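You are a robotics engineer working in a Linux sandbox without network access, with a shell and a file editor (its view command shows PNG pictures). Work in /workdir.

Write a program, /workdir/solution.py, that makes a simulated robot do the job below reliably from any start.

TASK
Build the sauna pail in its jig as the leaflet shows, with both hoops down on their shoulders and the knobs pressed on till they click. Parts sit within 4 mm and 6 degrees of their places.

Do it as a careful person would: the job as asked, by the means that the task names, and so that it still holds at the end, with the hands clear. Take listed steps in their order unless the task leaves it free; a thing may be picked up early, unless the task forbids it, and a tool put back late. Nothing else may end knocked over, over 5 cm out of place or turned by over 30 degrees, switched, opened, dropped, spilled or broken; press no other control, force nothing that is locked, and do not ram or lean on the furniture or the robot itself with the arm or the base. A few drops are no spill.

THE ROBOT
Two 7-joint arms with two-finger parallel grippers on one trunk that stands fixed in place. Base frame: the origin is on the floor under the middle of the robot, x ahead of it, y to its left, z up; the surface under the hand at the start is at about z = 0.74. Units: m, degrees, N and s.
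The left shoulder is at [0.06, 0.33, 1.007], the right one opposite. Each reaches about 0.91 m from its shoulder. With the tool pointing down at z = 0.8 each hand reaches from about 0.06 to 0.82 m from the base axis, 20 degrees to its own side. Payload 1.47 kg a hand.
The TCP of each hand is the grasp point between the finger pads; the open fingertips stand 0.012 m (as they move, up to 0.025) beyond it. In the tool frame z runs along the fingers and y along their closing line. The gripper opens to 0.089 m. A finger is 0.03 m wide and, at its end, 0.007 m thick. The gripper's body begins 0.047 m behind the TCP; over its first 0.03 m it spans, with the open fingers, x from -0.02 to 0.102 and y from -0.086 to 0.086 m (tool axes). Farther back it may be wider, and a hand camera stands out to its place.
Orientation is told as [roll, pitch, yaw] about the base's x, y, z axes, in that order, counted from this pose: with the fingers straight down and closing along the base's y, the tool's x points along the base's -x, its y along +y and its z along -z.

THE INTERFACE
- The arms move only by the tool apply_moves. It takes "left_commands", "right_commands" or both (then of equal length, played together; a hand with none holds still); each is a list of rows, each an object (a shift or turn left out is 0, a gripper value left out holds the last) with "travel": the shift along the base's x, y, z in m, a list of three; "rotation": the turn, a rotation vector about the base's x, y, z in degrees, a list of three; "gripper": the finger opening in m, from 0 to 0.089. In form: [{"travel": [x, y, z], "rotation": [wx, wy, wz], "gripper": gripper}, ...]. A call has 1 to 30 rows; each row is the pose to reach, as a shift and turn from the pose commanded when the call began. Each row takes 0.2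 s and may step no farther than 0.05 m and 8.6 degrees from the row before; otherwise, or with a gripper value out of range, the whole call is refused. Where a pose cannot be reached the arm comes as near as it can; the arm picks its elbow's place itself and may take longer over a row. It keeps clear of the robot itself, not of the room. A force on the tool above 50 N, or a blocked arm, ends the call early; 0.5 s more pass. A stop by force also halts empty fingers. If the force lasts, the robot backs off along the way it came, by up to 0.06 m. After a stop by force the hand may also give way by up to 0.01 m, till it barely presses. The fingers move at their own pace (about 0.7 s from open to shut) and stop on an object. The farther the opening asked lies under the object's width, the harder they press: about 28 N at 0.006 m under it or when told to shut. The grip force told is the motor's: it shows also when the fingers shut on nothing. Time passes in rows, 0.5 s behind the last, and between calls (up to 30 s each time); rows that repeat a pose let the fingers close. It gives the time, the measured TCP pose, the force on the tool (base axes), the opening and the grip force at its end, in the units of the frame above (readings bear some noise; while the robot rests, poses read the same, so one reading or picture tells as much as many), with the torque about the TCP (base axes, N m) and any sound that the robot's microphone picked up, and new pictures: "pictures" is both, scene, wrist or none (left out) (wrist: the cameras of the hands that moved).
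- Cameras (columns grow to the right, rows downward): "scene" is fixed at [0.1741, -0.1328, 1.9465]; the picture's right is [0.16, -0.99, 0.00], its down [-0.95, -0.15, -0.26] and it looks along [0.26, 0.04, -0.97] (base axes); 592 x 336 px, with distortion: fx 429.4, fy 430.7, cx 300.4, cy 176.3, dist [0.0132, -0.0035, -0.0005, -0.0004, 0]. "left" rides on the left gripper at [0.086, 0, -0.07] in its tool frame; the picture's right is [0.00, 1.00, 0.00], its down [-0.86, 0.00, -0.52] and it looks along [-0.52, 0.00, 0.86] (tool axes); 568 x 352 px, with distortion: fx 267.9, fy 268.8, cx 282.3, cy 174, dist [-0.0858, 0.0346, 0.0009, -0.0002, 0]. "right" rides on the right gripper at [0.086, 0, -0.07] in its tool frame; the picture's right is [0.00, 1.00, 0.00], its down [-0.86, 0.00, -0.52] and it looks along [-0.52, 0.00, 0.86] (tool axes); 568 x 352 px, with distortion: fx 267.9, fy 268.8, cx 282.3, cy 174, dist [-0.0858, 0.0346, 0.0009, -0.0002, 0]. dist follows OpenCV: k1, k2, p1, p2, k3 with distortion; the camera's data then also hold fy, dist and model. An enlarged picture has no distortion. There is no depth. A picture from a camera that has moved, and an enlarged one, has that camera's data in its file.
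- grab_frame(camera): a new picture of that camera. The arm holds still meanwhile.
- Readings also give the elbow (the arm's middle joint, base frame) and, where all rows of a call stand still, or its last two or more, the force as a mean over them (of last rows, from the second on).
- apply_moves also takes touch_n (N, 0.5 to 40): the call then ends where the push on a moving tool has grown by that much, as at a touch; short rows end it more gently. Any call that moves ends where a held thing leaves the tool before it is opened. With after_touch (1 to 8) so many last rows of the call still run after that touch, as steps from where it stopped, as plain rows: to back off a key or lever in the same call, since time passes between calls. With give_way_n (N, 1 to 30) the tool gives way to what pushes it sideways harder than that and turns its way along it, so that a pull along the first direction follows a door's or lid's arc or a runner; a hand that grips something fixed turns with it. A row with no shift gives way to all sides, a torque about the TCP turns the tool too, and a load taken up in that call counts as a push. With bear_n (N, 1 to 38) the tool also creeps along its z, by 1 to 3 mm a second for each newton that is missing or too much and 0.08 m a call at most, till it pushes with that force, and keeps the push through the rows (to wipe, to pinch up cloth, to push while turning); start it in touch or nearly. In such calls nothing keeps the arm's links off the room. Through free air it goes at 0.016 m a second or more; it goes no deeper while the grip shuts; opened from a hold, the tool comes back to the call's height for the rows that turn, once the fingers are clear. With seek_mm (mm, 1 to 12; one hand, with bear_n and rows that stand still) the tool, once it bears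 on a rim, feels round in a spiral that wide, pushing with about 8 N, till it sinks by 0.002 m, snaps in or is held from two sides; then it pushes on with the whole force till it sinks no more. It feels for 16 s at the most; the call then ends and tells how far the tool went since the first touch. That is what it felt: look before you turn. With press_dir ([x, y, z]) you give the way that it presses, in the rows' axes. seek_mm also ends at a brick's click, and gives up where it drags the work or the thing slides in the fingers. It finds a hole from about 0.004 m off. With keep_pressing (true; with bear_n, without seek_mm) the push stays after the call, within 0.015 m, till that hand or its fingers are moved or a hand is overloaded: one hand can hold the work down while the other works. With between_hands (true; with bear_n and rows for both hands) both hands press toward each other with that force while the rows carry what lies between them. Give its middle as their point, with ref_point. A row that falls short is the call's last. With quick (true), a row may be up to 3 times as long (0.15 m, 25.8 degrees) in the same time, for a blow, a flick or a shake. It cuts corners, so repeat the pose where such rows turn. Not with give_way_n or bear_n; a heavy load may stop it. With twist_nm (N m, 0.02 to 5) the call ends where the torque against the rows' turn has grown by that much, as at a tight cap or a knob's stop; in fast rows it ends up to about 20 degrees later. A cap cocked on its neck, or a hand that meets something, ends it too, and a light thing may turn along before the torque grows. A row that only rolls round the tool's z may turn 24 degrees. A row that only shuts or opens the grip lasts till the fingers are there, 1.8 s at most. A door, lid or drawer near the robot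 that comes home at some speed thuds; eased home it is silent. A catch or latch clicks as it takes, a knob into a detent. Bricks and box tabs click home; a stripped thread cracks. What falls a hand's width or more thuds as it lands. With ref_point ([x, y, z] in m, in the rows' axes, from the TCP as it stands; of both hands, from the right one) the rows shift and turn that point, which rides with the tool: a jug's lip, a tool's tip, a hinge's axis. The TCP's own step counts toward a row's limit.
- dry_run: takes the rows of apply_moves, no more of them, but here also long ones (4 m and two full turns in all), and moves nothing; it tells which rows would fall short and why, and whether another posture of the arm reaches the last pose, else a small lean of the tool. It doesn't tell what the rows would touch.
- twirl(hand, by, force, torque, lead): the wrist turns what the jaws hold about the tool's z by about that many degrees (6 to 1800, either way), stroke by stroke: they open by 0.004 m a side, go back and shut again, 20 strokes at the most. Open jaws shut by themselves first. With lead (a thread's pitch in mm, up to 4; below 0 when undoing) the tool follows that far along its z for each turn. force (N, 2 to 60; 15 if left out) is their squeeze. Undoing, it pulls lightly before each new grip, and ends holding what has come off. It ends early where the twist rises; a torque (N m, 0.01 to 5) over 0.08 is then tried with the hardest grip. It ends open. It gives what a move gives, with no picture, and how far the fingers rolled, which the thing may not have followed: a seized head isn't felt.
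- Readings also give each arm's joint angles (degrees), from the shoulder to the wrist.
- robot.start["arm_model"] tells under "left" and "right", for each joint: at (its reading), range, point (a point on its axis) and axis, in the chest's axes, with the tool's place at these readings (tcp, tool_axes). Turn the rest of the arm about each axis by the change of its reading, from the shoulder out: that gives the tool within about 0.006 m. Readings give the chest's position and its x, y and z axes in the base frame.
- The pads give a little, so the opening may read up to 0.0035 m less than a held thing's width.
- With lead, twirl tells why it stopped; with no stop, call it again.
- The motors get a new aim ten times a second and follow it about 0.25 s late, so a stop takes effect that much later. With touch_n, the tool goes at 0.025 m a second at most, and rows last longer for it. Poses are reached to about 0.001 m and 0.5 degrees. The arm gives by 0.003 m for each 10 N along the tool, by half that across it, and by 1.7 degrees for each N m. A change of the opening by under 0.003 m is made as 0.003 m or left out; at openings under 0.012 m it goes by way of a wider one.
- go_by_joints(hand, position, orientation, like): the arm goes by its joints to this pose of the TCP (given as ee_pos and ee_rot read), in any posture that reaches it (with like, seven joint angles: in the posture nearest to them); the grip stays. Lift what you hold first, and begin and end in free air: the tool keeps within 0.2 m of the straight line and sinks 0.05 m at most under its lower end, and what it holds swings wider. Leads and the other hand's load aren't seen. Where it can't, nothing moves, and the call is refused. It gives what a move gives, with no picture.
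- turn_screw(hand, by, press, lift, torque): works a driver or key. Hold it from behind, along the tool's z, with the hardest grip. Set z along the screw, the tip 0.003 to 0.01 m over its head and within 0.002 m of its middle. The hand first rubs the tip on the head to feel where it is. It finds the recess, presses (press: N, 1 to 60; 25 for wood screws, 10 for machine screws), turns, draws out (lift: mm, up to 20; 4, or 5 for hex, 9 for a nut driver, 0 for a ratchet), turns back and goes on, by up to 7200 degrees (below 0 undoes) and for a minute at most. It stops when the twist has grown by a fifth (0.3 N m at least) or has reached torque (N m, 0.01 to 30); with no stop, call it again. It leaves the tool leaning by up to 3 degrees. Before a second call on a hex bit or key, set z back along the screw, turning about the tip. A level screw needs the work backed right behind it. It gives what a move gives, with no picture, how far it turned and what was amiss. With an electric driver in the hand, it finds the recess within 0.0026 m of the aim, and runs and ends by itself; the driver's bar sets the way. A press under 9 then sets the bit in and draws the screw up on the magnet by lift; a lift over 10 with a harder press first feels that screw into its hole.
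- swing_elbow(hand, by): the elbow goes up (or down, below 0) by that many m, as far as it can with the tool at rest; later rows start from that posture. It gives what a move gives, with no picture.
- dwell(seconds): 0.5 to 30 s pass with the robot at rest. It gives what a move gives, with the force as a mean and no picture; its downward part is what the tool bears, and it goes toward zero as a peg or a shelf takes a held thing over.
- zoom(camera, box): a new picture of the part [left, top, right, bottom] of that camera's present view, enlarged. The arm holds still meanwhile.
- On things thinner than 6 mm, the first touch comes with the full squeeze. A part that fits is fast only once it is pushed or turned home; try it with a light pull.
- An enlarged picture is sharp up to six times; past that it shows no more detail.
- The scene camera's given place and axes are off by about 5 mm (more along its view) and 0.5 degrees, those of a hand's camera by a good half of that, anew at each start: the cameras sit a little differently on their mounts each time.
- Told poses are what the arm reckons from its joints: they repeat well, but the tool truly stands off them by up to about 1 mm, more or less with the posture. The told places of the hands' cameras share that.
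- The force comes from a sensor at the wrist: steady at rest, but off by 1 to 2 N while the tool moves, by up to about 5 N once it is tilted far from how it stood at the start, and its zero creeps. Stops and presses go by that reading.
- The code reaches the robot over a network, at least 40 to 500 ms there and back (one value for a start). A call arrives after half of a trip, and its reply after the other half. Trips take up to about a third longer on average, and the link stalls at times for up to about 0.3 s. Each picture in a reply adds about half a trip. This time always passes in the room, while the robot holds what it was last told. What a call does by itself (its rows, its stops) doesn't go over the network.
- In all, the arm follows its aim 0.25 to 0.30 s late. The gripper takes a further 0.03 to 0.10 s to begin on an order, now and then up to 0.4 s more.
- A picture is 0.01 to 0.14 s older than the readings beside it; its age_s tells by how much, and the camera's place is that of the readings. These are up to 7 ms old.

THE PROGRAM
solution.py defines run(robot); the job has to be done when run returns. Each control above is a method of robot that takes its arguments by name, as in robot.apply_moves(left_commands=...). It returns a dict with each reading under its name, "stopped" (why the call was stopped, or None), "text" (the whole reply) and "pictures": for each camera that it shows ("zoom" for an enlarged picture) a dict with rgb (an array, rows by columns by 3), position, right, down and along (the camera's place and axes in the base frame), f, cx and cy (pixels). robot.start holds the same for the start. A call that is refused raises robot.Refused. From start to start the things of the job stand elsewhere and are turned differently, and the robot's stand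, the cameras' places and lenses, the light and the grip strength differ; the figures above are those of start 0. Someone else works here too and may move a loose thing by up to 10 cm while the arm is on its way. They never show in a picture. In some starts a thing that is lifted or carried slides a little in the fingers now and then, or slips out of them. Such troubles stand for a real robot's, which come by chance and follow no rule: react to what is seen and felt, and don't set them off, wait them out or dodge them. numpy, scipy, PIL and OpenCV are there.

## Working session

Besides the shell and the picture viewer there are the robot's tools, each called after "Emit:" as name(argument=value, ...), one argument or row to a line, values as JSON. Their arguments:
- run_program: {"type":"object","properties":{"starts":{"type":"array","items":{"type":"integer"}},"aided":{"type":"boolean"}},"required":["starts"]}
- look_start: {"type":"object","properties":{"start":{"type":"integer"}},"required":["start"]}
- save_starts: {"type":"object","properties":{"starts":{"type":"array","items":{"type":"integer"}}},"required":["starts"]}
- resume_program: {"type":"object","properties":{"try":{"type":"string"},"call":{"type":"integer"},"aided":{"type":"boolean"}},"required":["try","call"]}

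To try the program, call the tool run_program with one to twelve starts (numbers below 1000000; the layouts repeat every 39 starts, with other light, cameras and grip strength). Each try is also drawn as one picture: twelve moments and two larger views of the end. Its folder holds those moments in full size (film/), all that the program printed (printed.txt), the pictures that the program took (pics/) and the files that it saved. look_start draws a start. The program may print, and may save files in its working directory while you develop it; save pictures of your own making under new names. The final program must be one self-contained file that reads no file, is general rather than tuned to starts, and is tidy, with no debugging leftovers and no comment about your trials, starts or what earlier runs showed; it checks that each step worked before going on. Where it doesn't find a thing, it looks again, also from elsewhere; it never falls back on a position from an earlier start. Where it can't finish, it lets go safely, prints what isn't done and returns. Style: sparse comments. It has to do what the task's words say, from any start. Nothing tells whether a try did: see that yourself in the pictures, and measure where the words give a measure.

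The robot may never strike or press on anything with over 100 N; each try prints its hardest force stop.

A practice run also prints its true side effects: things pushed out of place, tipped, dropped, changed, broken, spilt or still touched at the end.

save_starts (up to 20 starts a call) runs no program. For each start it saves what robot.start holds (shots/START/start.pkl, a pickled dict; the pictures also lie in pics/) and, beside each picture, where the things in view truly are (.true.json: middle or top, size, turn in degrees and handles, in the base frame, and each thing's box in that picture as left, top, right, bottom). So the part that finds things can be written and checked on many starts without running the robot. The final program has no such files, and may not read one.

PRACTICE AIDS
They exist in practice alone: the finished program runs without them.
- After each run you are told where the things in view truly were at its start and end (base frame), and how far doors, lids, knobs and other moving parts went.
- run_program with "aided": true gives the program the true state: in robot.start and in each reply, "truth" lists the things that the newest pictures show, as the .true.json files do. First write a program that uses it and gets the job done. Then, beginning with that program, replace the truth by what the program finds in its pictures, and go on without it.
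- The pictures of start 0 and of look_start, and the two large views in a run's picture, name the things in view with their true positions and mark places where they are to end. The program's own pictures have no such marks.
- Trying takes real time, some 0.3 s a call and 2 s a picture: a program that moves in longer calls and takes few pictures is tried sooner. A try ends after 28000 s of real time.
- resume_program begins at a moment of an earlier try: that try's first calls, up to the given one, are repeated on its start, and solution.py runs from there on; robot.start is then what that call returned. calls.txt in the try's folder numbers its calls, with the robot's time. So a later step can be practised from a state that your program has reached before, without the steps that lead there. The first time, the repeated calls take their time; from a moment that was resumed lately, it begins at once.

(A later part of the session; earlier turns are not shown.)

```bash
cd /workdir && cat src/f_rig.py src/g_plan.py
```

```text
# ---------------------------------------------------------------- robot

class Rig:
    """The robot's controls, in terms of 4x4 tool poses."""

    def __init__(self, robot):
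        self.robot, self.now, self.clicks = robot, robot.start, 0
        self.arm = {hand: Arm(robot.start, hand) for hand in HANDS}
        self.cameras = {name: Camera(name) for name in HANDS}

    def tool(self, hand):
        R = Rotation.from_euler('xyz', self.now[hand + '_ee_rot'], degrees=True).as_matrix()
        return pose(self.now[hand + '_ee_pos'], R @ DOWN)

    def joints(self, hand):
        return np.array(self.now[hand + '_joint angles'])

    def opening(self, hand):
        return self.now[hand + '_grip_width']

    def force(self, hand):
        return np.array(self.now.get(hand + '_mean force') or self.now[hand + '_ft_force'])

    def call(self, control, **arguments):
        reply = control(**arguments)
        self.clicks += any(sound in str(reply.get('heard')) for sound in ('snap', 'click'))
        return reply

    def act(self, control, **arguments):
        """Tells why the call was stopped or refused, if it was."""
        try:
            self.now = self.call(control, **arguments)
        except self.robot.Refused as refusal:
            return str(refusal)
        return self.now['stopped']

    def rest(self):
        self.act(self.robot.dwell, seconds=0.5)

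    def play(self, hand, poses, grip=None, **options):
        """One call of rows through these poses; tells why it stopped early, if it did."""
        start = self.tool(hand)
        rows = [{'travel': (T[:3, 3] - start[:3, 3]).tolist(), 'rotation': rotvec(T[:3, :3] @ start[:3, :3].T).tolist()}
                for T in poses]
        if grip is not None:
            rows[0]['gripper'] = float(np.clip(grip, 0, 0.089))
        return self.act(self.robot.apply_moves, **{hand + '_commands': rows}, **options)

    def move(self, hand, *corners, step=0.03, **options):
        """Straight from corner to corner, with a pause at each so that none is cut."""
        poses, last = [], self.tool(hand)
        for T in corners:
            if gap(last, T)[0] > 0.002 or T is corners[-1]:
                poses += polyline([last, T], step, 7.0)[1:] + [T] * (T is not corners[-1] and step > 0.01)
                last = T
        for first in range(0, len(poses), 30):
            stopped = self.play(hand, poses[first:first + 30], **options)
            if stopped:
                return stopped

    def go(self, hand, *corners, **options):
        stopped = self.move(hand, *corners, **options)
        if stopped or gap(self.tool(hand), corners[-1])[0] > 0.006:
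            raise Mishap(stopped or 'the arm fell short')

    def arrive(self, hand, T, **options):
        """Goes to a pose and corrects what is left over."""
        self.go(hand, T, T.copy(), **options)
        distance, angle = gap(self.tool(hand), T)
        if distance > 0.5 * MM or angle > 0.35:
            self.go(hand, T, T.copy())

    def press(self, hand, T, force):
        """Pushes down toward T till it clicks or bears this force, and eases off. Tells whether it clicked.

        The arm gives sideways under load, so each small step also steers back to the plumb line.
        """
        clicks, idle = self.clicks, self.force(hand)[2]

        def step(rise):
            return self.play(hand, [pose([*T[:2, 3], self.tool(hand)[2, 3] + rise], T[:3, :3])] * 2)

        self.move(hand, T, step=0.001, touch_n=4)
        for _ in range(30):
            print('   ', ((self.tool(hand) - T)[:3, 3] / MM).round(1), self.force(hand), self.opening(hand), self.now.get('heard'))  # DEV
            if self.clicks > clicks or self.force(hand)[2] - idle > force or self.tool(hand)[2, 3] < T[2, 3] or step(-0.0025):
                break
        for _ in range(15):
            if self.force(hand)[2] - idle > 2.5:
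                step(0.006)
        return self.clicks > clicks

    def grip(self, hand, opening):
        self.play(hand, [self.tool(hand)], grip=opening)

    def swing(self, hand, T, q):
        angles = Rotation.from_matrix(T[:3, :3] @ DOWN).as_euler('xyz', degrees=True)
        return self.act(self.robot.go_by_joints, hand=hand, position=T[:3, 3].tolist(), orientation=angles.tolist(),
                        like=np.asarray(q).tolist())

    def view(self, name, picture):
        return View(picture, self.cameras[name], self.tool(name), self.opening(name))

    def picture(self, name, points=None, most=6.0):
        """A new view; with points, enlarged to what they span."""
        camera = self.cameras[name]
        if points is not None:
            uv = camera.raw_pixels(self.tool(name), points)
            low, high = np.maximum(uv.min(0) - 8, 0), np.minimum(uv.max(0) + 8, camera.size)
            half = camera.size / 2 * max(((high - low) / camera.size).max(), 1 / most)
            if half[0] < 0.42 * camera.size[0]:
                middle = np.clip((low + high) / 2, half, camera.size - half)
                box = np.r_[middle - half, middle + half].round().astype(int).tolist()
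                return self.view(name, self.call(self.robot.zoom, camera=name, box=box)['pictures']['zoom'])
        return self.view(name, self.call(self.robot.grab_frame, camera=name)['pictures'][name])


def polyline(corners, step, degrees):
    poses = [corners[0]]
    for A, B in zip(corners, corners[1:]):
        distance, angle = gap(A, B)
        n = int(np.ceil(max(distance / step, angle / degrees, 1e-6)))
        poses += [blend(A, B, (i + 1) / n) for i in range(n)]
    return poses


def aimed(eye, target, roll):
    """The tool pose that puts its camera at the eye, looking at the target."""
    along = unit(np.asarray(target) - eye)
    right = unit(np.cross(UP, along + [1e-4, 0, 0]))
    right = unit(right - along * (right @ along))
    return pose(eye, np.array([right, np.cross(along, right), along]).T @ rz(roll)) @ inv(MOUNT)


# ---------------------------------------------------------------- planning

CEILING = TABLE + 0.26      # above this, nothing on the table is in the way
STAND_OFF = 0.05
ELBOW_ROOM = 0.13


class Grasp:
    """A tool pose in a part's frame. Only a final grasp will do for fitting the part."""

    def __init__(self, tip, direction, closing, width, cost=0.0, final=False):
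        self.width, self.cost, self.final = width * MM, cost, final
        self.opening = self.width + 0.014
        R = np.array([np.cross(closing, direction), closing, direction]).T
        self.T = pose(np.array(tip) * MM - fingertip(self.width) * R[:, 2], R)

    def holds(self, opening):
        return max(self.width - 0.004, 0.001) < opening < self.width + 0.004


def stave_grasps(kind):
    lean, centre, width = ry(-LEAN), (2.6, 0, 113.5), 11.6
    if kind == 'tall':
        lean, centre, width = np.eye(3), (PEG_X, 0, 162), 9.0
    for side, angle in itertools.product((1, -1), (0, 5, -5, 10, -10, 20, -20, 32, -32, 45, -45, 60, -60, 80, -80)):
        direction = lean @ rx(angle) @ -UP
        tip = centre + 11.5 * direction - [0, 9 * np.sin(np.radians(angle)), 0]
        yield Grasp(tip, direction, side * lean[:, 0], width, abs(angle) / 25, abs(angle) < 40)
    for z, inner, outer, width in ((72, -2.0, 12.3, 35.6), (106, -3.0, 8.5, 33.9), (42, -1.2, 13.7, 36.2)):
        for side, way, angle in itertools.product((1, -1), (1, -1), (42, 54, 70, 90, 115)):
            direction = ry(-LEAN) @ rx(way * angle) @ -UP
            tip = [(inner + outer) / 2, 0, z] + 3 * direction
            yield Grasp(tip, direction, side * ry(-LEAN)[:, 0], outer - inner, 2.5 + (z != 72))
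        for side, way, angle in itertools.product((1, -1), (1, -1), (15, 30, 42, 54, 70, 90, 110, 130)):
            direction = ry(way * angle) @ -UP
            corner = 15.5 * abs(direction[2])
            x = inner + 1.6 + corner if way > 0 else outer + 0.7 - corner
            x = x if angle > 20 else outer - 2
            slide = (outer - 2 - x) / np.tan(np.radians(way * angle)) if 20 < angle else 0
            if angle > 20 or z > 100:
                yield Grasp((x, 0, z - slide), direction, (0, side, 0), width, 2 + (z != 72))


def part_grasps(kind):
    if kind in STAVES:
        return list(stave_grasps(kind))
    if kind in HOOPS:
        return [Grasp((HOOP_RADIUS[kind] - 0.7, 0, 7), -UP, (side, 0, 0), 3.6, 0, True) for side in (1, -1)]
    slides = {0: 0, 20: 0.7, -20: 0.7} if kind == 'bar' else {0: 0, 8: 1.5, -8: 1.5}
    return [Grasp((x, 0, 2.5 + 14 * abs(np.sin(np.radians(angle)))), ry(angle) @ -UP, (0, 1, 0), 22,
                  cost + abs(angle) / 10, True) for x, cost in slides.items() for angle in (0, 12, -12, 25, -25)]


def hoop_presses(kind):
    """The shut fingers on a hoop's edge, leaning away from the staves."""
    for side, lean in itertools.product((1, -1), (15, 25)):
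        edge = [HOOP_RADIUS[kind] - 2.3, 0, HOOP_HEIGHT + 1]
        yield Grasp(edge + ry(lean) @ [15.5, 0, 0], ry(lean) @ -UP, (0, side, 0), 0)


GRASPS = {kind: part_grasps(kind) for kind in KIT}
PRESSES = {kind: list(hoop_presses(kind)) for kind in HOOPS}
PRESSES['knob'] = [Grasp((0, 0, KNOB_HEIGHT + 8), ry(lean) @ -UP, (0, 1, 0), 0, abs(lean) / 3) for lean in (0, 10, -10)]


def alike(kind, T):
    """The poses in which a part looks the same."""
    return [T @ pose(R=rz(yaw)) for yaw in range(0, 360, {'short': 360, 'tall': 360, 'bar': 180}.get(kind, 20))]


class Obstacles:
    """Points on the things around, each with the gap that should be kept from it and the overlap that it bears."""

    def __init__(self, scene, things):
        self.table, rows = scene.table, [np.zeros((0, 5))]
        for thing in things:
            if thing in scene.built:
                want, give = (0.002, 0.002) if thing.kind == 'short' else (0.004, 0.0012)
            elif thing.kind == 'leaflet':
                want, give = 0.02, -0.002
            elif thing.kind in STAVES and tilt(thing.T) < 60:
                want, give = 0.009, -0.001
            else:
                want, give = 0.003, 0.0
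            points = thing.skin()
            rows.append(np.c_[points, np.tile([want, give], (len(points), 1))])
        rows = np.concatenate(rows)
        self.rows = rows[np.argsort(rows[:, 2])]

    def room(self, solid, poses):
        """One where the solid is well clear in all these poses, zero or less where it touches."""
        room = 1.0
        for T in poses:
            corners = put(T, solid.corners)
            low, high = corners.min(0) - 0.015, corners.max(0) + 0.015
            rows = self.rows[np.searchsorted(self.rows[:, 2], low[2]):]
            rows = rows[(rows[:, 0] > low[0]) & (rows[:, 0] < high[0]) & (rows[:, 1] > low[1]) & (rows[:, 1] < high[1])]
            if len(rows):
                room = min(room, ((solid.distance(put(inv(T), rows[:, :3])) + rows[:, 4]) / rows[:, 3]).min())
        return room

    def clear_of_arm(self, arm, q):
        _, joints, _ = arm.forward(q)
        points = np.r_[spread(joints[0, 3], joints[0, 4], 0.03), spread(joints[0, 4], joints[0, 6], 0.03)]
        rows = self.rows[np.searchsorted(self.rows[:, 2], points[:, 2].min() - 0.075):, :3]
        return points[:, 2].min() > self.table + 0.09 and not (len(rows) and cKDTree(points).query(rows)[0].min() < 0.075)


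def lowest(T, solid):
    return put(T, solid.corners)[:, 2].min()


def roomiest(lanes, measure, enough=1.0):
    best = 0.0, None
    for lane in lanes:
        room = min(measure(lane[0]), enough)
        best = (room, lane) if room > best[0] else best
        if room > 0.9 * enough:
            break
    return best


class Visit:
    """A hand at a part: the ways from there to free air, with and without the part, and the postures at their ends."""

    def __init__(self, hand, grasp, spot, q, cost):
        self.hand, self.grasp, self.spot, self.q, self.cost = hand, grasp, spot, q, cost
        self.tool, self.opening = spot @ grasp.T, grasp.opening
        self.empty = self.loaded = None
        self.checked = False


class Planner:
    """Finds grasps and stops on the way for the scene as it is now."""

    def __init__(self, arms, scene, shun=None):
        self.arms, self.scene, self.shun = arms, scene, shun
        self.visited, self.obstacles = {}, {}

    def around(self, thing, loose_only=False):
        if (thing, loose_only) not in self.obstacles:
            others = [t for t in self.scene.things if t is not thing and not (loose_only and t not in self.scene.loose)]
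            self.obstacles[thing, loose_only] = Obstacles(self.scene, others)
        return self.obstacles[thing, loose_only]

    def apart(self, hand, T):
        """By how much the gripper keeps clear of both arms' columns."""
        corners = put(T, gripper(0.05).corners)
        return min(np.linalg.norm((corners - arm.point[0])[:, :2], axis=1).min() - (0.125 if name == hand else 0.19)
                   for name, arm in self.arms.items())

    def lanes(self, hand, corners, q, drop):
        """Ways on from these tool poses, up and toward the shoulder, until what hangs by `drop` clears the ceiling."""
        arm, T = self.arms[hand], corners[-1]
        wrist = T[:3, 3] - 0.247 * T[:3, 2] - arm.point[0]
        rise, radius = max(CEILING + drop - T[2, 3], 0), np.linalg.norm(wrist[:2])
        straight = np.clip(np.sqrt(max(0.695 ** 2 - radius ** 2, 0)) - wrist[2], 0, rise)
        end = np.clip(radius, 0.3, np.sqrt(max(0.67 ** 2 - (wrist[2] + rise) ** 2, 0.09)))
        for swerve in np.radians((0, 22, -22, 42, -42) if end < radius - 0.02 else (0,)):
            if end > radius * abs(np.sin(swerve)):
                pull = np.sqrt(end ** 2 - (radius * np.sin(swerve)) ** 2) - radius * np.cos(swerve)
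                aside = pull * rz(np.degrees(swerve)) @ unit(wrist * [1, 1, 0])
                way = corners + [shifted(T, straight * UP), shifted(T, aside + rise * UP)]
                postures, ok = arm.inverse(np.array(way), q)
                smooth = np.abs(postures - q)[:, 4].max() < 60 and (postures[:, 5] * np.sign(q[5])).min() > 8
                if ok.all() and smooth and arm.slack(postures).min() > 7 and min(self.apart(hand, T) for T in way) > -0.005:
                    yield way, postures[-1]

    def visits(self, hand, thing, spot, grasps):
        """For each grasp that the hand can take on the part at this spot, its visits."""
        key = hand, thing, spot.tobytes()
        known = self.visited.setdefault(key, {})
        new = [grasp for grasp in grasps if grasp not in known]
        known.update({grasp: [] for grasp in new})
        options = [(grasp, T) for grasp in new for T in alike(thing.kind, spot)
                   if (T @ grasp.T)[2, 2] < -0.42 and lowest(T @ grasp.T, gripper(grasp.width)) > self.scene.table - 0.001]
        if options:
            arm, obstacles = self.arms[hand], self.around(thing)
            tools = np.array([T @ grasp.T for grasp, T in options])
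            for (grasp, T), tool, q, ok in zip(options, tools, *arm.postures(tools)):
                if ok and arm.slack(q) > 9 and abs(q[5]) > 12 and self.apart(hand, tool) > 0:
                    room = min(obstacles.room(gripper(opening), [tool]) for opening in (grasp.opening, grasp.width))
                    if room > 0:
                        strain = max(0, 45 - q[3]) / 15 + max(0, 20 - arm.slack(q)) / 10 + 2 * (1 + tool[2, 2])
                        strain += max(0, 1 - self.apart(hand, tool) / 0.05)
                        strain += sum(6 * np.exp(-a / 12) for d, a in (gap(tool, B) for B in self.scene.blocked) if d < 0.03)
                        known[grasp].append(Visit(hand, grasp, T, q, 6 * (1 - room) ** 2 + strain))
        return {grasp: known[grasp] for grasp in grasps if known[grasp]}

    def passable(self, visit, thing):
        """Works out a visit's lanes, and what their narrowness adds to its cost."""
        if not visit.checked:
            visit.checked = True
            tool, grasp, obstacles = visit.tool, visit.grasp, self.around(thing)
            loose, held = self.around(thing, loose_only=True), inv(grasp.T)
            touching = max(0, 0.4 - loose.room(thing.solid, [visit.spot]))

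            def empty_room(corners):
                return obstacles.room(gripper(grasp.opening), polyline(corners, 0.012, 9))

            def loaded_room(corners):
                rising, leaving = polyline(corners[:3], 0.012, 9)[1:], polyline(corners[2:], 0.012, 9)[1:]
                return min(obstacles.room(gripper(grasp.width), rising + leaving),
                           obstacles.room(thing.solid, [T @ held for T in leaving]),
                           loose.room(thing.solid, [T @ held for T in rising]) + touching)

            hang = tool[2, 3] - lowest(tool, gripper(grasp.opening))
            lanes = self.lanes(visit.hand, [tool, tool @ pose(-STAND_OFF * UP)], visit.q, hang)
            room, visit.empty = roomiest(lanes, empty_room)
            for opening in grasp.opening + np.array([0.008, 0.016]) if room > 0 else ():
                way = polyline(visit.empty[0][:2], 0.012, 9)
                if obstacles.room(gripper(opening), way) >= 1 and lowest(tool, gripper(opening)) > self.scene.table:
                    visit.opening = opening
            if room > 0 and obstacles.clear_of_arm(self.arms[visit.hand], visit.q):
                hang = max(hang, tool[2, 3] - lowest(visit.spot, thing.solid))
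                lanes = self.lanes(visit.hand, [tool, shifted(tool, 0.03 * UP)], visit.q, hang)
                room, visit.loaded = roomiest(lanes, loaded_room, room)
            visit.cost += 3 * (1 - room) ** 2 if visit.loaded else np.inf
        return visit.cost < np.inf

    def transfer(self, thing, start, spot, final):
        """The best way to carry a part from one pose to another in one grasp: cost, pick and place."""
        options = []
        for hand in HANDS:
            picks = self.visits(hand, thing, start, [g for g in GRASPS[thing.kind] if g.final or not final])
            for grasp, places in self.visits(hand, thing, spot, list(picks)).items():
                options += [(grasp.cost + a.cost + b.cost, a, b) for a in picks[grasp] for b in places]
        best = None
        for cost, a, b in sorted(options, key=lambda option: option[0]):
            if cost == np.inf or best and cost > best[0] - 0.3:
                break
            if self.passable(b, thing) and self.passable(a, thing):
                cost = a.grasp.cost + a.cost + b.cost
                best = (cost, a, b) if not best or cost < best[0] else best
        return best

    def slots(self, thing):
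        """Free slots in the racks, for a stave to stand in."""
        spots = [rack.T @ pose([x * MM, 0, RACK_FLOOR * MM], rz(yaw)) @ pose([-0.0085, 0, 0])
                 for rack in self.scene.fixtures if rack.kind == 'rack' and thing.kind in STAVES
                 for x in RACK_SLOTS for yaw in (0, 180)]
        return [T for T in spots if self.around(thing, loose_only=True).room(thing.solid, [T]) >= 1]

    def clearings(self, thing):
        """Free places on the table, for a part to lie in; first those that both hands reach well."""
        scene, spots = self.scene, []
        points = put(scene.jig, grid((-0.2, 0.25), (-0.62, 0.63), 0.0, 0.02).reshape(-1, 3))
        free = cKDTree(self.around(thing).rows[:, :2]).query(points[:, :2], distance_upper_bound=0.2)[0]
        free = np.minimum(free, scene.inset(points) - 0.05) * (np.linalg.norm(points - scene.jig[:3, 3], axis=1) > 0.12)
        reach = np.array([np.linalg.norm((points - arm.point[0])[:, :2], axis=1) for arm in self.arms.values()])
        worth = np.minimum(free, thing.solid.radius + 0.04) - 0.2 * np.maximum(reach.max(0) - 0.58, 0)
        worth[(free < 0.035) | (reach.min(0) < 0.27)] = -1
        turns = [ry(-88.4), ry(93.5), ry(90) @ rz(102.9), ry(90) @ rz(-102.9)] if thing.kind in STAVES else [np.eye(3)]
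        while worth.max() > -1 and len(spots) < 100:
            point = points[worth.argmax()]
            worth[np.linalg.norm(points - point, axis=1) < 0.07] = -1
            for R, yaw in itertools.product(turns, range(0, {'bar': 180, 'short': 360, 'tall': 360}.get(thing.kind, 1), 45)):
                T = pose(point - rz(yaw) @ R @ thing.solid.middle, rz(yaw) @ R)
                T[2, 3] += scene.table - lowest(T, thing.solid)
                if scene.inset(put(T, thing.solid.corners)).min() > 0.01 and self.around(thing).room(thing.solid, [T]) >= 1:
                    spots.append(T)
        return spots

    def route(self, thing, start, goals, stops):
        """The first transfer of a way to one of the goals with this many stops; with no goals, to any stop."""
        if stops == 0:
            ways = [self.transfer(thing, start, goal, True) for goal in goals]
            return min(filter(None, ways), key=lambda way: way[0], default=None)
        upright = thing.kind in STAVES and stops == 1
        best, tried = None, 0
        for spot in self.slots(thing) if upright else self.clearings(thing):
            if self.shun and cKDTree(self.shun.skin()).query(put(spot, thing.solid.corners))[0].min() < ELBOW_ROOM:
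                continue
            way = self.transfer(thing, start, spot, False)
            if way and (not best or way[0] < best[0]):
                rest = self.route(thing, spot, goals, stops - 1) if goals else (0,)
                if rest and (not best or way[0] + rest[0] < best[0]):
                    best = (way[0] + rest[0], *way[1:])
            tried += bool(best)
            if tried > 12 and not upright:
                break
        return best

    def choose(self, things, goals):
        """Of these parts the one that is easiest to bring nearer to a goal, with its pick and place."""
        options = []
        if things and goals:
            finals = [grasp for grasp in GRASPS[things[0].kind] if grasp.final]
            goals = [goal for goal in goals if any(
                self.passable(visit, thing) for hand in HANDS for thing in things[:2]
                for visits in self.visits(hand, thing, goal, finals).values() for visit in visits)]
            if not goals:
                return None
        for stops in range(0 if goals else 1, 3):
            for thing in things:
                way = self.route(thing, thing.T, goals, stops)
                if way:
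                    options.append((way[0] + 5 * stops + 10 * max(0, 0.3 - thing.quality), stops, thing, *way[1:]))
                if stops and options and min(option[0] for option in options) < 5 * stops + 5:
                    break
            if options and min(option[0] for option in options) < 5 * stops + 9:
                break
        return min(options, key=lambda option: option[0])[1:] if options else None
```

```bash
cd /workdir && cat src/h_look.py src/i_hand.py
```

```text
# ---------------------------------------------------------------- getting about and looking round

# Eye and target of the left camera, from the jig; the right one takes their mirror images.
SURVEY = (((-0.30, 0.10, 0.38), (-0.05, 0.12)), ((-0.26, 0.45, 0.38), (-0.03, 0.38)), ((-0.08, 0.66, 0.38), (0, 0.36)),
          ((0.18, 0.48, 0.40), (0, 0.33)), ((-0.03, 0.30, 0.44), (0, 0.30)), ((0.19, 0.14, 0.40), (0, 0.14)),
          ((0.02, 0.00, 0.40), (0.12, 0.15)), ((-0.14, -0.06, 0.38), (-0.06, 0.20)))
SIDE = {'left': 1, 'right': -1}


class Looker:
    """Moves the arms through the free air above the table and keeps the scene up to date."""

    def __init__(self, robot):
        self.rig, self.scene = Rig(robot), Scene()
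        self.parked, self.views = set(), []
        self.held = self.origin = None

    def rise(self, hand):
        """Takes the hand from wherever it is up to the free air."""
        rig = self.rig
        tool = rig.tool(hand)
        drop = tool[2, 3] - put(tool, self.outline(hand))[:, 2].min()
        if tool[2, 3] - drop < CEILING - 0.01:
            lane = next(Planner(rig.arm, self.scene).lanes(hand, [tool], rig.joints(hand), drop), None)
            rig.move(hand, *(lane[0][1:] if lane else [pose([*tool[:2, 3], CEILING + drop], tool[:3, :3])]))

    def outline(self, hand):
        """The corners of the gripper and of what it holds, in the tool's frame."""
        corners = gripper(self.rig.opening(hand)).corners
        return np.r_[corners, put(self.held.T, self.held.solid.corners)] if self.held else corners

    def travel(self, hand, T, q, detours=3):
        for other in HANDS:
            if other != hand and other not in self.parked:
                self.park(other)
        self.rise(hand)
        self.swing(hand, T, q, detours)

    def swing(self, hand, T, q, detours=3):
        """By the joints to a pose in the free air, by way of higher ones where the hand would dip."""
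        rig, arm = self.rig, self.rig.arm[hand]
        self.parked.discard(hand)
        postures = np.linspace(rig.joints(hand), q, 21)
        path = arm.forward(postures)[0]
        dips = CEILING - (path[:, 2, :3] @ self.outline(hand).T).min(1) - path[:, 2, 3]
        i = 3 + dips[3:-3].argmax()
        if dips[i] <= 0.035 or not detours:
            clock, stopped, i = rig.now['clock'], rig.swing(hand, T, q), 10
            if not stopped:
                return
            if rig.now['clock'] > clock or not detours:
                raise Mishap(stopped)
        drop = path[i][2, 3] - CEILING + dips[i] + 0.02
        lane = next(Planner(rig.arm, self.scene).lanes(hand, [path[i]], postures[i], drop), None)
        if lane:
            self.swing(hand, lane[0][-1], lane[1], detours - 1)
        self.swing(hand, T, q, detours - 1 if lane else 0)

    def park(self, hand):
        T = pose([0.25, 0.6 * SIDE[hand], 1.15], rz(-40 * SIDE[hand]) @ DOWN)
        self.rise(hand)
        self.swing(hand, T, self.rig.arm[hand].postures(T)[0][0])
        self.parked.add(hand)

    def look(self, hand, eye, target):
        """Brings the hand's camera near the eye point, aimed at the target; tells whether it got there."""
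        arm = self.rig.arm[hand]
        inward = unit((arm.point[0] - eye) * [1, 1, 0])
        ways = itertools.product((0, 0.04, 0.08, 0.12, 0.16, -0.04, -0.08, -0.12), (0, 20, -20, 45, -45, 80, -80, 120, -120, 180))
        tools = np.array([aimed(eye + pull * inward, target, roll)
                          for pull, roll in sorted(ways, key=lambda way: 1500 * abs(way[0]) + abs(way[1]))])
        for T, q, ok in zip(tools, *arm.postures(tools)):
            corners = put(T, gripper(0.089).corners)
            apart = np.linalg.norm((corners - arm.point[0])[:, :2], axis=1).min()
            if ok and arm.slack(q) > 10 and corners[:, 2].min() > CEILING - 0.009 and apart > 0.14:
                try:
                    self.travel(hand, T, q)
                except Mishap:
                    continue
                self.rig.rest()
                return True
        return False

    def find_jig(self):
        views = []
        for hand, eye, target in (('left', (0.33, 0, 1.25), (0.5, -0.07)), ('left', (0.5, 0.12, 1.22), (0.5, -0.07)),
                                  ('left', (0.4, 0.3, 1.25), (0.5, 0.25)), ('right', (0.4, -0.3, 1.25), (0.5, -0.3)),
                                  ('right', (0.55, -0.1, 1.2), (0.65, 0))):
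            if self.look(hand, np.array(eye), (*target, TABLE)):
                views.append(self.rig.picture(hand))
            if len(views) > 1 and self.scene.find_jig(views):
                return
        raise Mishap('the jig was not found')

    def survey(self, turned, more=False):
        """Pictures from all round, afresh or in addition to the last ones. The first also set the cameras right."""
        rig, scene = self.rig, self.scene
        first, centre = scene.outline is None, scene.jig[:3, 3]
        ring = centre + np.r_[circle(105, 0), circle(105, 32)] * MM
        self.views, close = self.views if more else [], []
        for hand in sorted(HANDS, key=lambda hand: hand in self.parked):
            mirror = np.array([1, SIDE[hand], 1])
            if rig.opening(hand) < 0.08:
                self.rise(hand)
                rig.grip(hand, 0.089)
            for k, (eye, target) in enumerate(SURVEY):
                target = np.array([*target, 0])
                if self.look(hand, centre + mirror * (target + rz(turned) @ (eye - target)), centre + mirror * target):
                    self.views.append(rig.picture(hand))
                    if first and k in (0, 5):
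                        close.append(rig.picture(hand, ring))
            for angle in (-130, -40, 50, 140) if first else ():
                if self.look(hand, centre + mirror * (rz(angle) @ [0.13, 0, 0.365]), centre + 0.03 * UP):
                    close.append(rig.picture(hand, ring))
        scene.loose, cameras = [], list(rig.cameras.values())
        del scene.fixtures[3:]
        if first:
            scene.fit_jig(close, (6, 4, 3), cameras, 0)
            scene.find_table(self.views)
        scene.find_racks(self.views)
        if first:
            scene.find_heading(close)
            scene.fit_jig(close + self.views, (3, 2, 1.5), cameras)
            for rack in scene.fixtures[3:]:
                refine([rack], scene.stage(self.views), (3, 3, 0, 0, 0, 2), (2, 1.5))
            scene.fit_jig(close + self.views, (1.5, 1), cameras)
        scene.find_leaflet(self.views)
        scene.measure_built(self.views, register=False)
        scene.find_parts(self.views)

    def glance(self, hand):
        """A wide picture; a mishap if it shows that things have moved."""
        self.rig.rest()
        view = self.rig.picture(hand)
        change = self.scene.changed(view)
        if change:
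            raise Mishap(change)
        return view


# ---------------------------------------------------------------- handling parts

class Handler(Looker):
    """Picks parts up, measures how they sit in the fingers, and puts them down."""

    def approach(self, visit):
        """Brings the open hand to just short of a visit's pose, with a look on the way and one there."""
        (_, back, top, gate), q = visit.empty
        self.travel(visit.hand, gate, q)
        views = [self.glance(visit.hand)]
        self.rig.go(visit.hand, top, back, grip=visit.grasp.opening + 0.02)
        return views + [self.glance(visit.hand)]

    def close_on(self, visit, tool):
        """Moves the fingers in round a part and shuts them."""
        rig, hand = self.rig, visit.hand
        rig.arrive(hand, tool @ pose(-STAND_OFF * UP), grip=visit.opening)
        rig.move(hand, tool, step=0.005, touch_n=5)
        if gap(rig.tool(hand), tool)[0] < 0.004:
            rig.arrive(hand, tool)
            rig.grip(hand, 0)
        print('  grip', rig.opening(hand), rig.force(hand), np.round(gap(rig.tool(hand), tool), 4))  # DEV
        if not visit.grasp.holds(rig.opening(hand)):
            self.scene.blocked.append(tool)
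            self.withdraw(hand, visit.opening)
            raise Mishap('the fingers missed a part')

    def withdraw(self, hand, opening):
        self.rig.grip(hand, max(opening, 0.013))
        self.rig.move(hand, self.rig.tool(hand) @ pose(-STAND_OFF * UP), step=0.01)

    def pick(self, thing, visit):
        """Takes the part as planned; tells False if a close look shows that the plan no longer fits."""
        rig, scene, hand = self.rig, self.scene, visit.hand
        views, planned = self.approach(visit), thing.T
        scene.recheck(thing, views)
        tool = thing.T @ inv(planned) @ visit.tool
        print('  pick', round(thing.quality, 2), round(thing.cover, 2), np.round(gap(tool, visit.tool), 4))  # DEV
        self.note('pick', views[-1].stage(scene.things))  # DEV
        distance, angle = gap(tool, visit.tool)
        if thing.quality < 0.15 or thing.cover < 0.2 or distance > 0.005 or angle > 8:
            rig.go(hand, *visit.empty[0][2:])
            if thing.quality < 0.2 or thing.cover < 0.2:
                raise Mishap(f'a {NAMES[thing.kind]} is not where it seemed to be')
            return False
        self.close_on(visit, shifted(tool, max(0, scene.table - lowest(tool, gripper(visit.grasp.width))) * UP))
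        scene.loose.remove(thing)
        self.held, self.origin = Thing(thing.kind, inv(visit.grasp.T)), visit
        rig.go(hand, shifted(tool, 0.03 * UP), step=0.006)
        rig.go(hand, *visit.loaded[0][2:])
        return True

    def tool_for(self, T):
        """The tool pose that puts the held part at T."""
        return T @ inv(self.held.T)

    def part_pose(self, hand):
        return self.rig.tool(hand) @ self.held.T

    def carry(self, visit, height):
        """Brings the held part over its spot, at most this high above it, and tells how high that is."""
        corners, q = visit.loaded
        height = min(height, corners[2][2, 3] - visit.tool[2, 3])
        self.travel(visit.hand, corners[-1], q)
        self.rig.go(visit.hand, corners[2], self.tool_for(shifted(visit.spot, height * UP)))
        return height

    def inspect(self, hand, *points):
        """Measures how the part sits in the fingers, where it may have slid or turned; gives the view."""
        rig, held = self.rig, self.held
        rig.rest()
        view = rig.picture(hand, np.concatenate([put(self.part_pose(hand), held.solid.corners), *points]))
        pads = view.tool @ pose(0.016 * UP)
        down = pads[:3, :3] @ unit(-pads[2, :3] * [1, 0, 1])
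        parts = [Thing(held.kind, shifted(pads @ pose(R=ry(swing)) @ inv(pads) @ view.tool @ held.T, slide * down))
                 for slide in (0, 0.005, 0.01) for swing in (0, 8, -8)]
        for part in parts:
            view.stage(self.scene.things + [part])
            part.quality = refine([part], [view], (2, 0.5, 2, 1, 3, 1), (3, 2, 1, 0.6), pads, most=200)
        part = max(parts, key=lambda part: part.quality + 0.03 * (part is parts[0]))
        view.stage(self.scene.things + [part])
        d = inv(pads) @ part.T @ inv(view.tool @ held.T) @ pads  # DEV
        print('  held', round(part.quality, 2), parts.index(part), (d[:3, 3] / MM).round(1), rotvec(d[:3, :3]).round(1))  # DEV
        self.note('held', view)  # DEV
        if part.quality < 0.21:
            raise Mishap(f'the {NAMES[held.kind]} does not sit in the fingers as it should')
        held.T = inv(view.tool) @ part.T
        return view

    def sight(self, view, targets, goal):
        """The goal, moved by as much as the things round it seem shifted from here."""
        copies = [Thing(thing.kind, thing.T) for thing in targets]
        view.stage([thing for thing in view.staged if thing not in targets] + copies)
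        quality = refine(copies, [view], (1.5, 1.5, 0, 0, 0, 0.1), (2, 1, 0.6), goal, most=max(60, 600 // len(copies)))
        print('  target', round(quality, 2), ((inv(goal) @ copies[0].T @ inv(targets[0].T) @ goal)[:3, 3] / MM).round(1))  # DEV
        self.note('target', view)  # DEV
        return copies[0].T @ inv(targets[0].T) @ goal if quality > 0.15 else goal

    def lower(self, hand, T, touch=4, step=0.0015):
        """Moves the held part to T, or till it touches; tells how far above T it ends."""
        stopped = self.rig.move(hand, self.tool_for(T), step=step, touch_n=touch)
        if not self.origin.grasp.holds(self.rig.opening(hand)):
            raise Mishap(f'the {NAMES[self.held.kind]} slipped out')
        print('  lower', bool(stopped), ((inv(T) @ self.part_pose(hand))[:3, 3] / MM).round(1))  # DEV
        return self.part_pose(hand)[2, 3] - T[2, 3]

    def release(self, visit, T):
        thing, self.held = Thing(self.held.kind, T), None
        self.withdraw(visit.hand, visit.grasp.width + 0.008)
        return thing

    def insert(self, visit, targets, rim, aside=(0, 0)):
        """Stands the held stave in a groove or slot whose edges are `rim` above its floor.

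        It comes down clear of its neighbours, by `aside`, and moves in between them just over the rim.
        """
        rig, hand = self.rig, visit.hand
        height = self.carry(visit, 0.145 if np.any(aside) else rim + 0.03)
        for attempt, x in enumerate(np.array([0, 0.7, -0.7, 0, 1.4, -1.4, 0]) * MM):
            if attempt % 3 == 0:
                rig.go(hand, shifted(rig.tool(hand), (visit.spot[2, 3] + height - self.part_pose(hand)[2, 3]) * UP), step=0.01)
                goal = self.sight(self.inspect(hand, put(visit.spot, circle(45, 20) * MM)), targets, visit.spot)
                wide = np.multiply(aside, 1 + attempt / 3)
                rig.arrive(hand, self.tool_for(goal @ pose([*wide, height])))
                clear = self.lower(hand, goal @ pose([*wide, rim + 0.004]), step=0.005) < 0.003
            if clear:
                rig.arrive(hand, self.tool_for(goal @ pose([x, 0, rim + 0.003])), step=0.002)
                above = self.lower(hand, goal @ pose([x, 0, -0.004])) - 0.004
                if 0.0015 < above < rim - 0.006:
                    above = self.lower(hand, goal @ pose([x, 0, -0.006]), touch=12) - 0.006
                if above < 0.005:
                    return self.release(visit, visit.spot)
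        raise Mishap('a stave would not go in')

    def set_down(self, visit):
        """Lays the held part on whatever is at the spot."""
        self.carry(visit, 0.03)
        self.lower(visit.hand, shifted(visit.spot, -0.006 * UP), touch=3, step=0.002)
        return self.release(visit, visit.spot)

    def put_aside(self, visit):
        """Leaves the held part at a stop on its way: in a rack, or on the table."""
        racks = [thing for thing in self.scene.fixtures if thing.kind == 'rack'
                 and thing.solid.distance(put(inv(thing.T), visit.spot[None, :3, 3]))[0] < 0.003]
        if racks and self.held.kind in STAVES and tilt(visit.spot) < 3:
            thing = self.insert(visit, racks, 0.0166)
        else:
            thing = self.set_down(visit)
        thing.quality = 0.4
        self.scene.loose.append(thing)
        self.rig.go(visit.hand, *visit.empty[0][2:])

    def let_go(self):
        """After a mishap: puts back what is still held, and takes the hands up."""
        rig = self.rig
        if self.held and self.origin.grasp.holds(rig.opening(self.origin.hand)):
            hand = self.origin.hand
            try:
                self.set_down(self.origin)
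            except Mishap:
                if self.origin.grasp.holds(rig.opening(hand)):
                    drop = lowest(self.part_pose(hand), self.held.solid) - self.scene.table + 0.005
                    rig.move(hand, shifted(rig.tool(hand), -drop * UP), step=0.005, touch_n=3)
                    self.release(self.origin, None)
        self.held = None
        for hand in HANDS:
            self.rise(hand)

    def move_on(self, things, goals, shun=None):
        """Picks up one of these parts. Gives the visit at a goal, or None if it had to go to a stop first."""
        self.mark()  # DEV
        choice = Planner(self.rig.arm, self.scene, shun).choose(things, goals)
        if not choice:
            return False
        stops, thing, pick, place = choice
        print(thing.kind, 'stops', stops, pick.hand, thing.middle.round(3), 'tilt', round(tilt(thing.T)), 'tool', round(180 - tilt(pick.tool)), round(180 - tilt(place.tool)), 'w', pick.grasp.width, round(pick.cost, 1), round(place.cost, 1), 'to', place.spot[:3, 3].round(3))  # DEV
        if self.pick(thing, pick):
            if not stops:
                return place
            self.put_aside(place)

    def make_room(self, things):
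        """Moves the nearest neighbour of one of these parts well away from it; tells whether there was one."""
        pairs = [(cKDTree(thing.skin()).query(other.skin()[::5])[0].min(), i, j)
                 for i, thing in enumerate(things) for j, other in enumerate(self.scene.loose) if other is not thing]
        return any(self.move_on([self.scene.loose[j]], [], things[i]) is None
                   for distance, i, j in sorted(pairs)[:6] if distance < ELBOW_ROOM)

    def fetch(self, kind, goals):
        """Gets a part of this kind into a hand that can fit it, and gives that hand's visit at a goal."""
        scene = self.scene
        for _ in range(16):
            things = [thing for thing in scene.loose if thing.kind == kind]
            across = [thing for thing in scene.loose if scene.on_jig(thing)]
            if not things:
                raise Mishap(f'no {NAMES[kind]} is in sight')
            if len(across) > 1 or across and across[0] not in things:
                things, place = across, self.move_on(across, [])
            else:
                things = across or things
                place = self.move_on(things, goals)
            if place:
                return place
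            if place is False and not self.make_room(things):
                break
        raise Mishap(f'no way was found to bring a {NAMES[kind]} to the jig')
```

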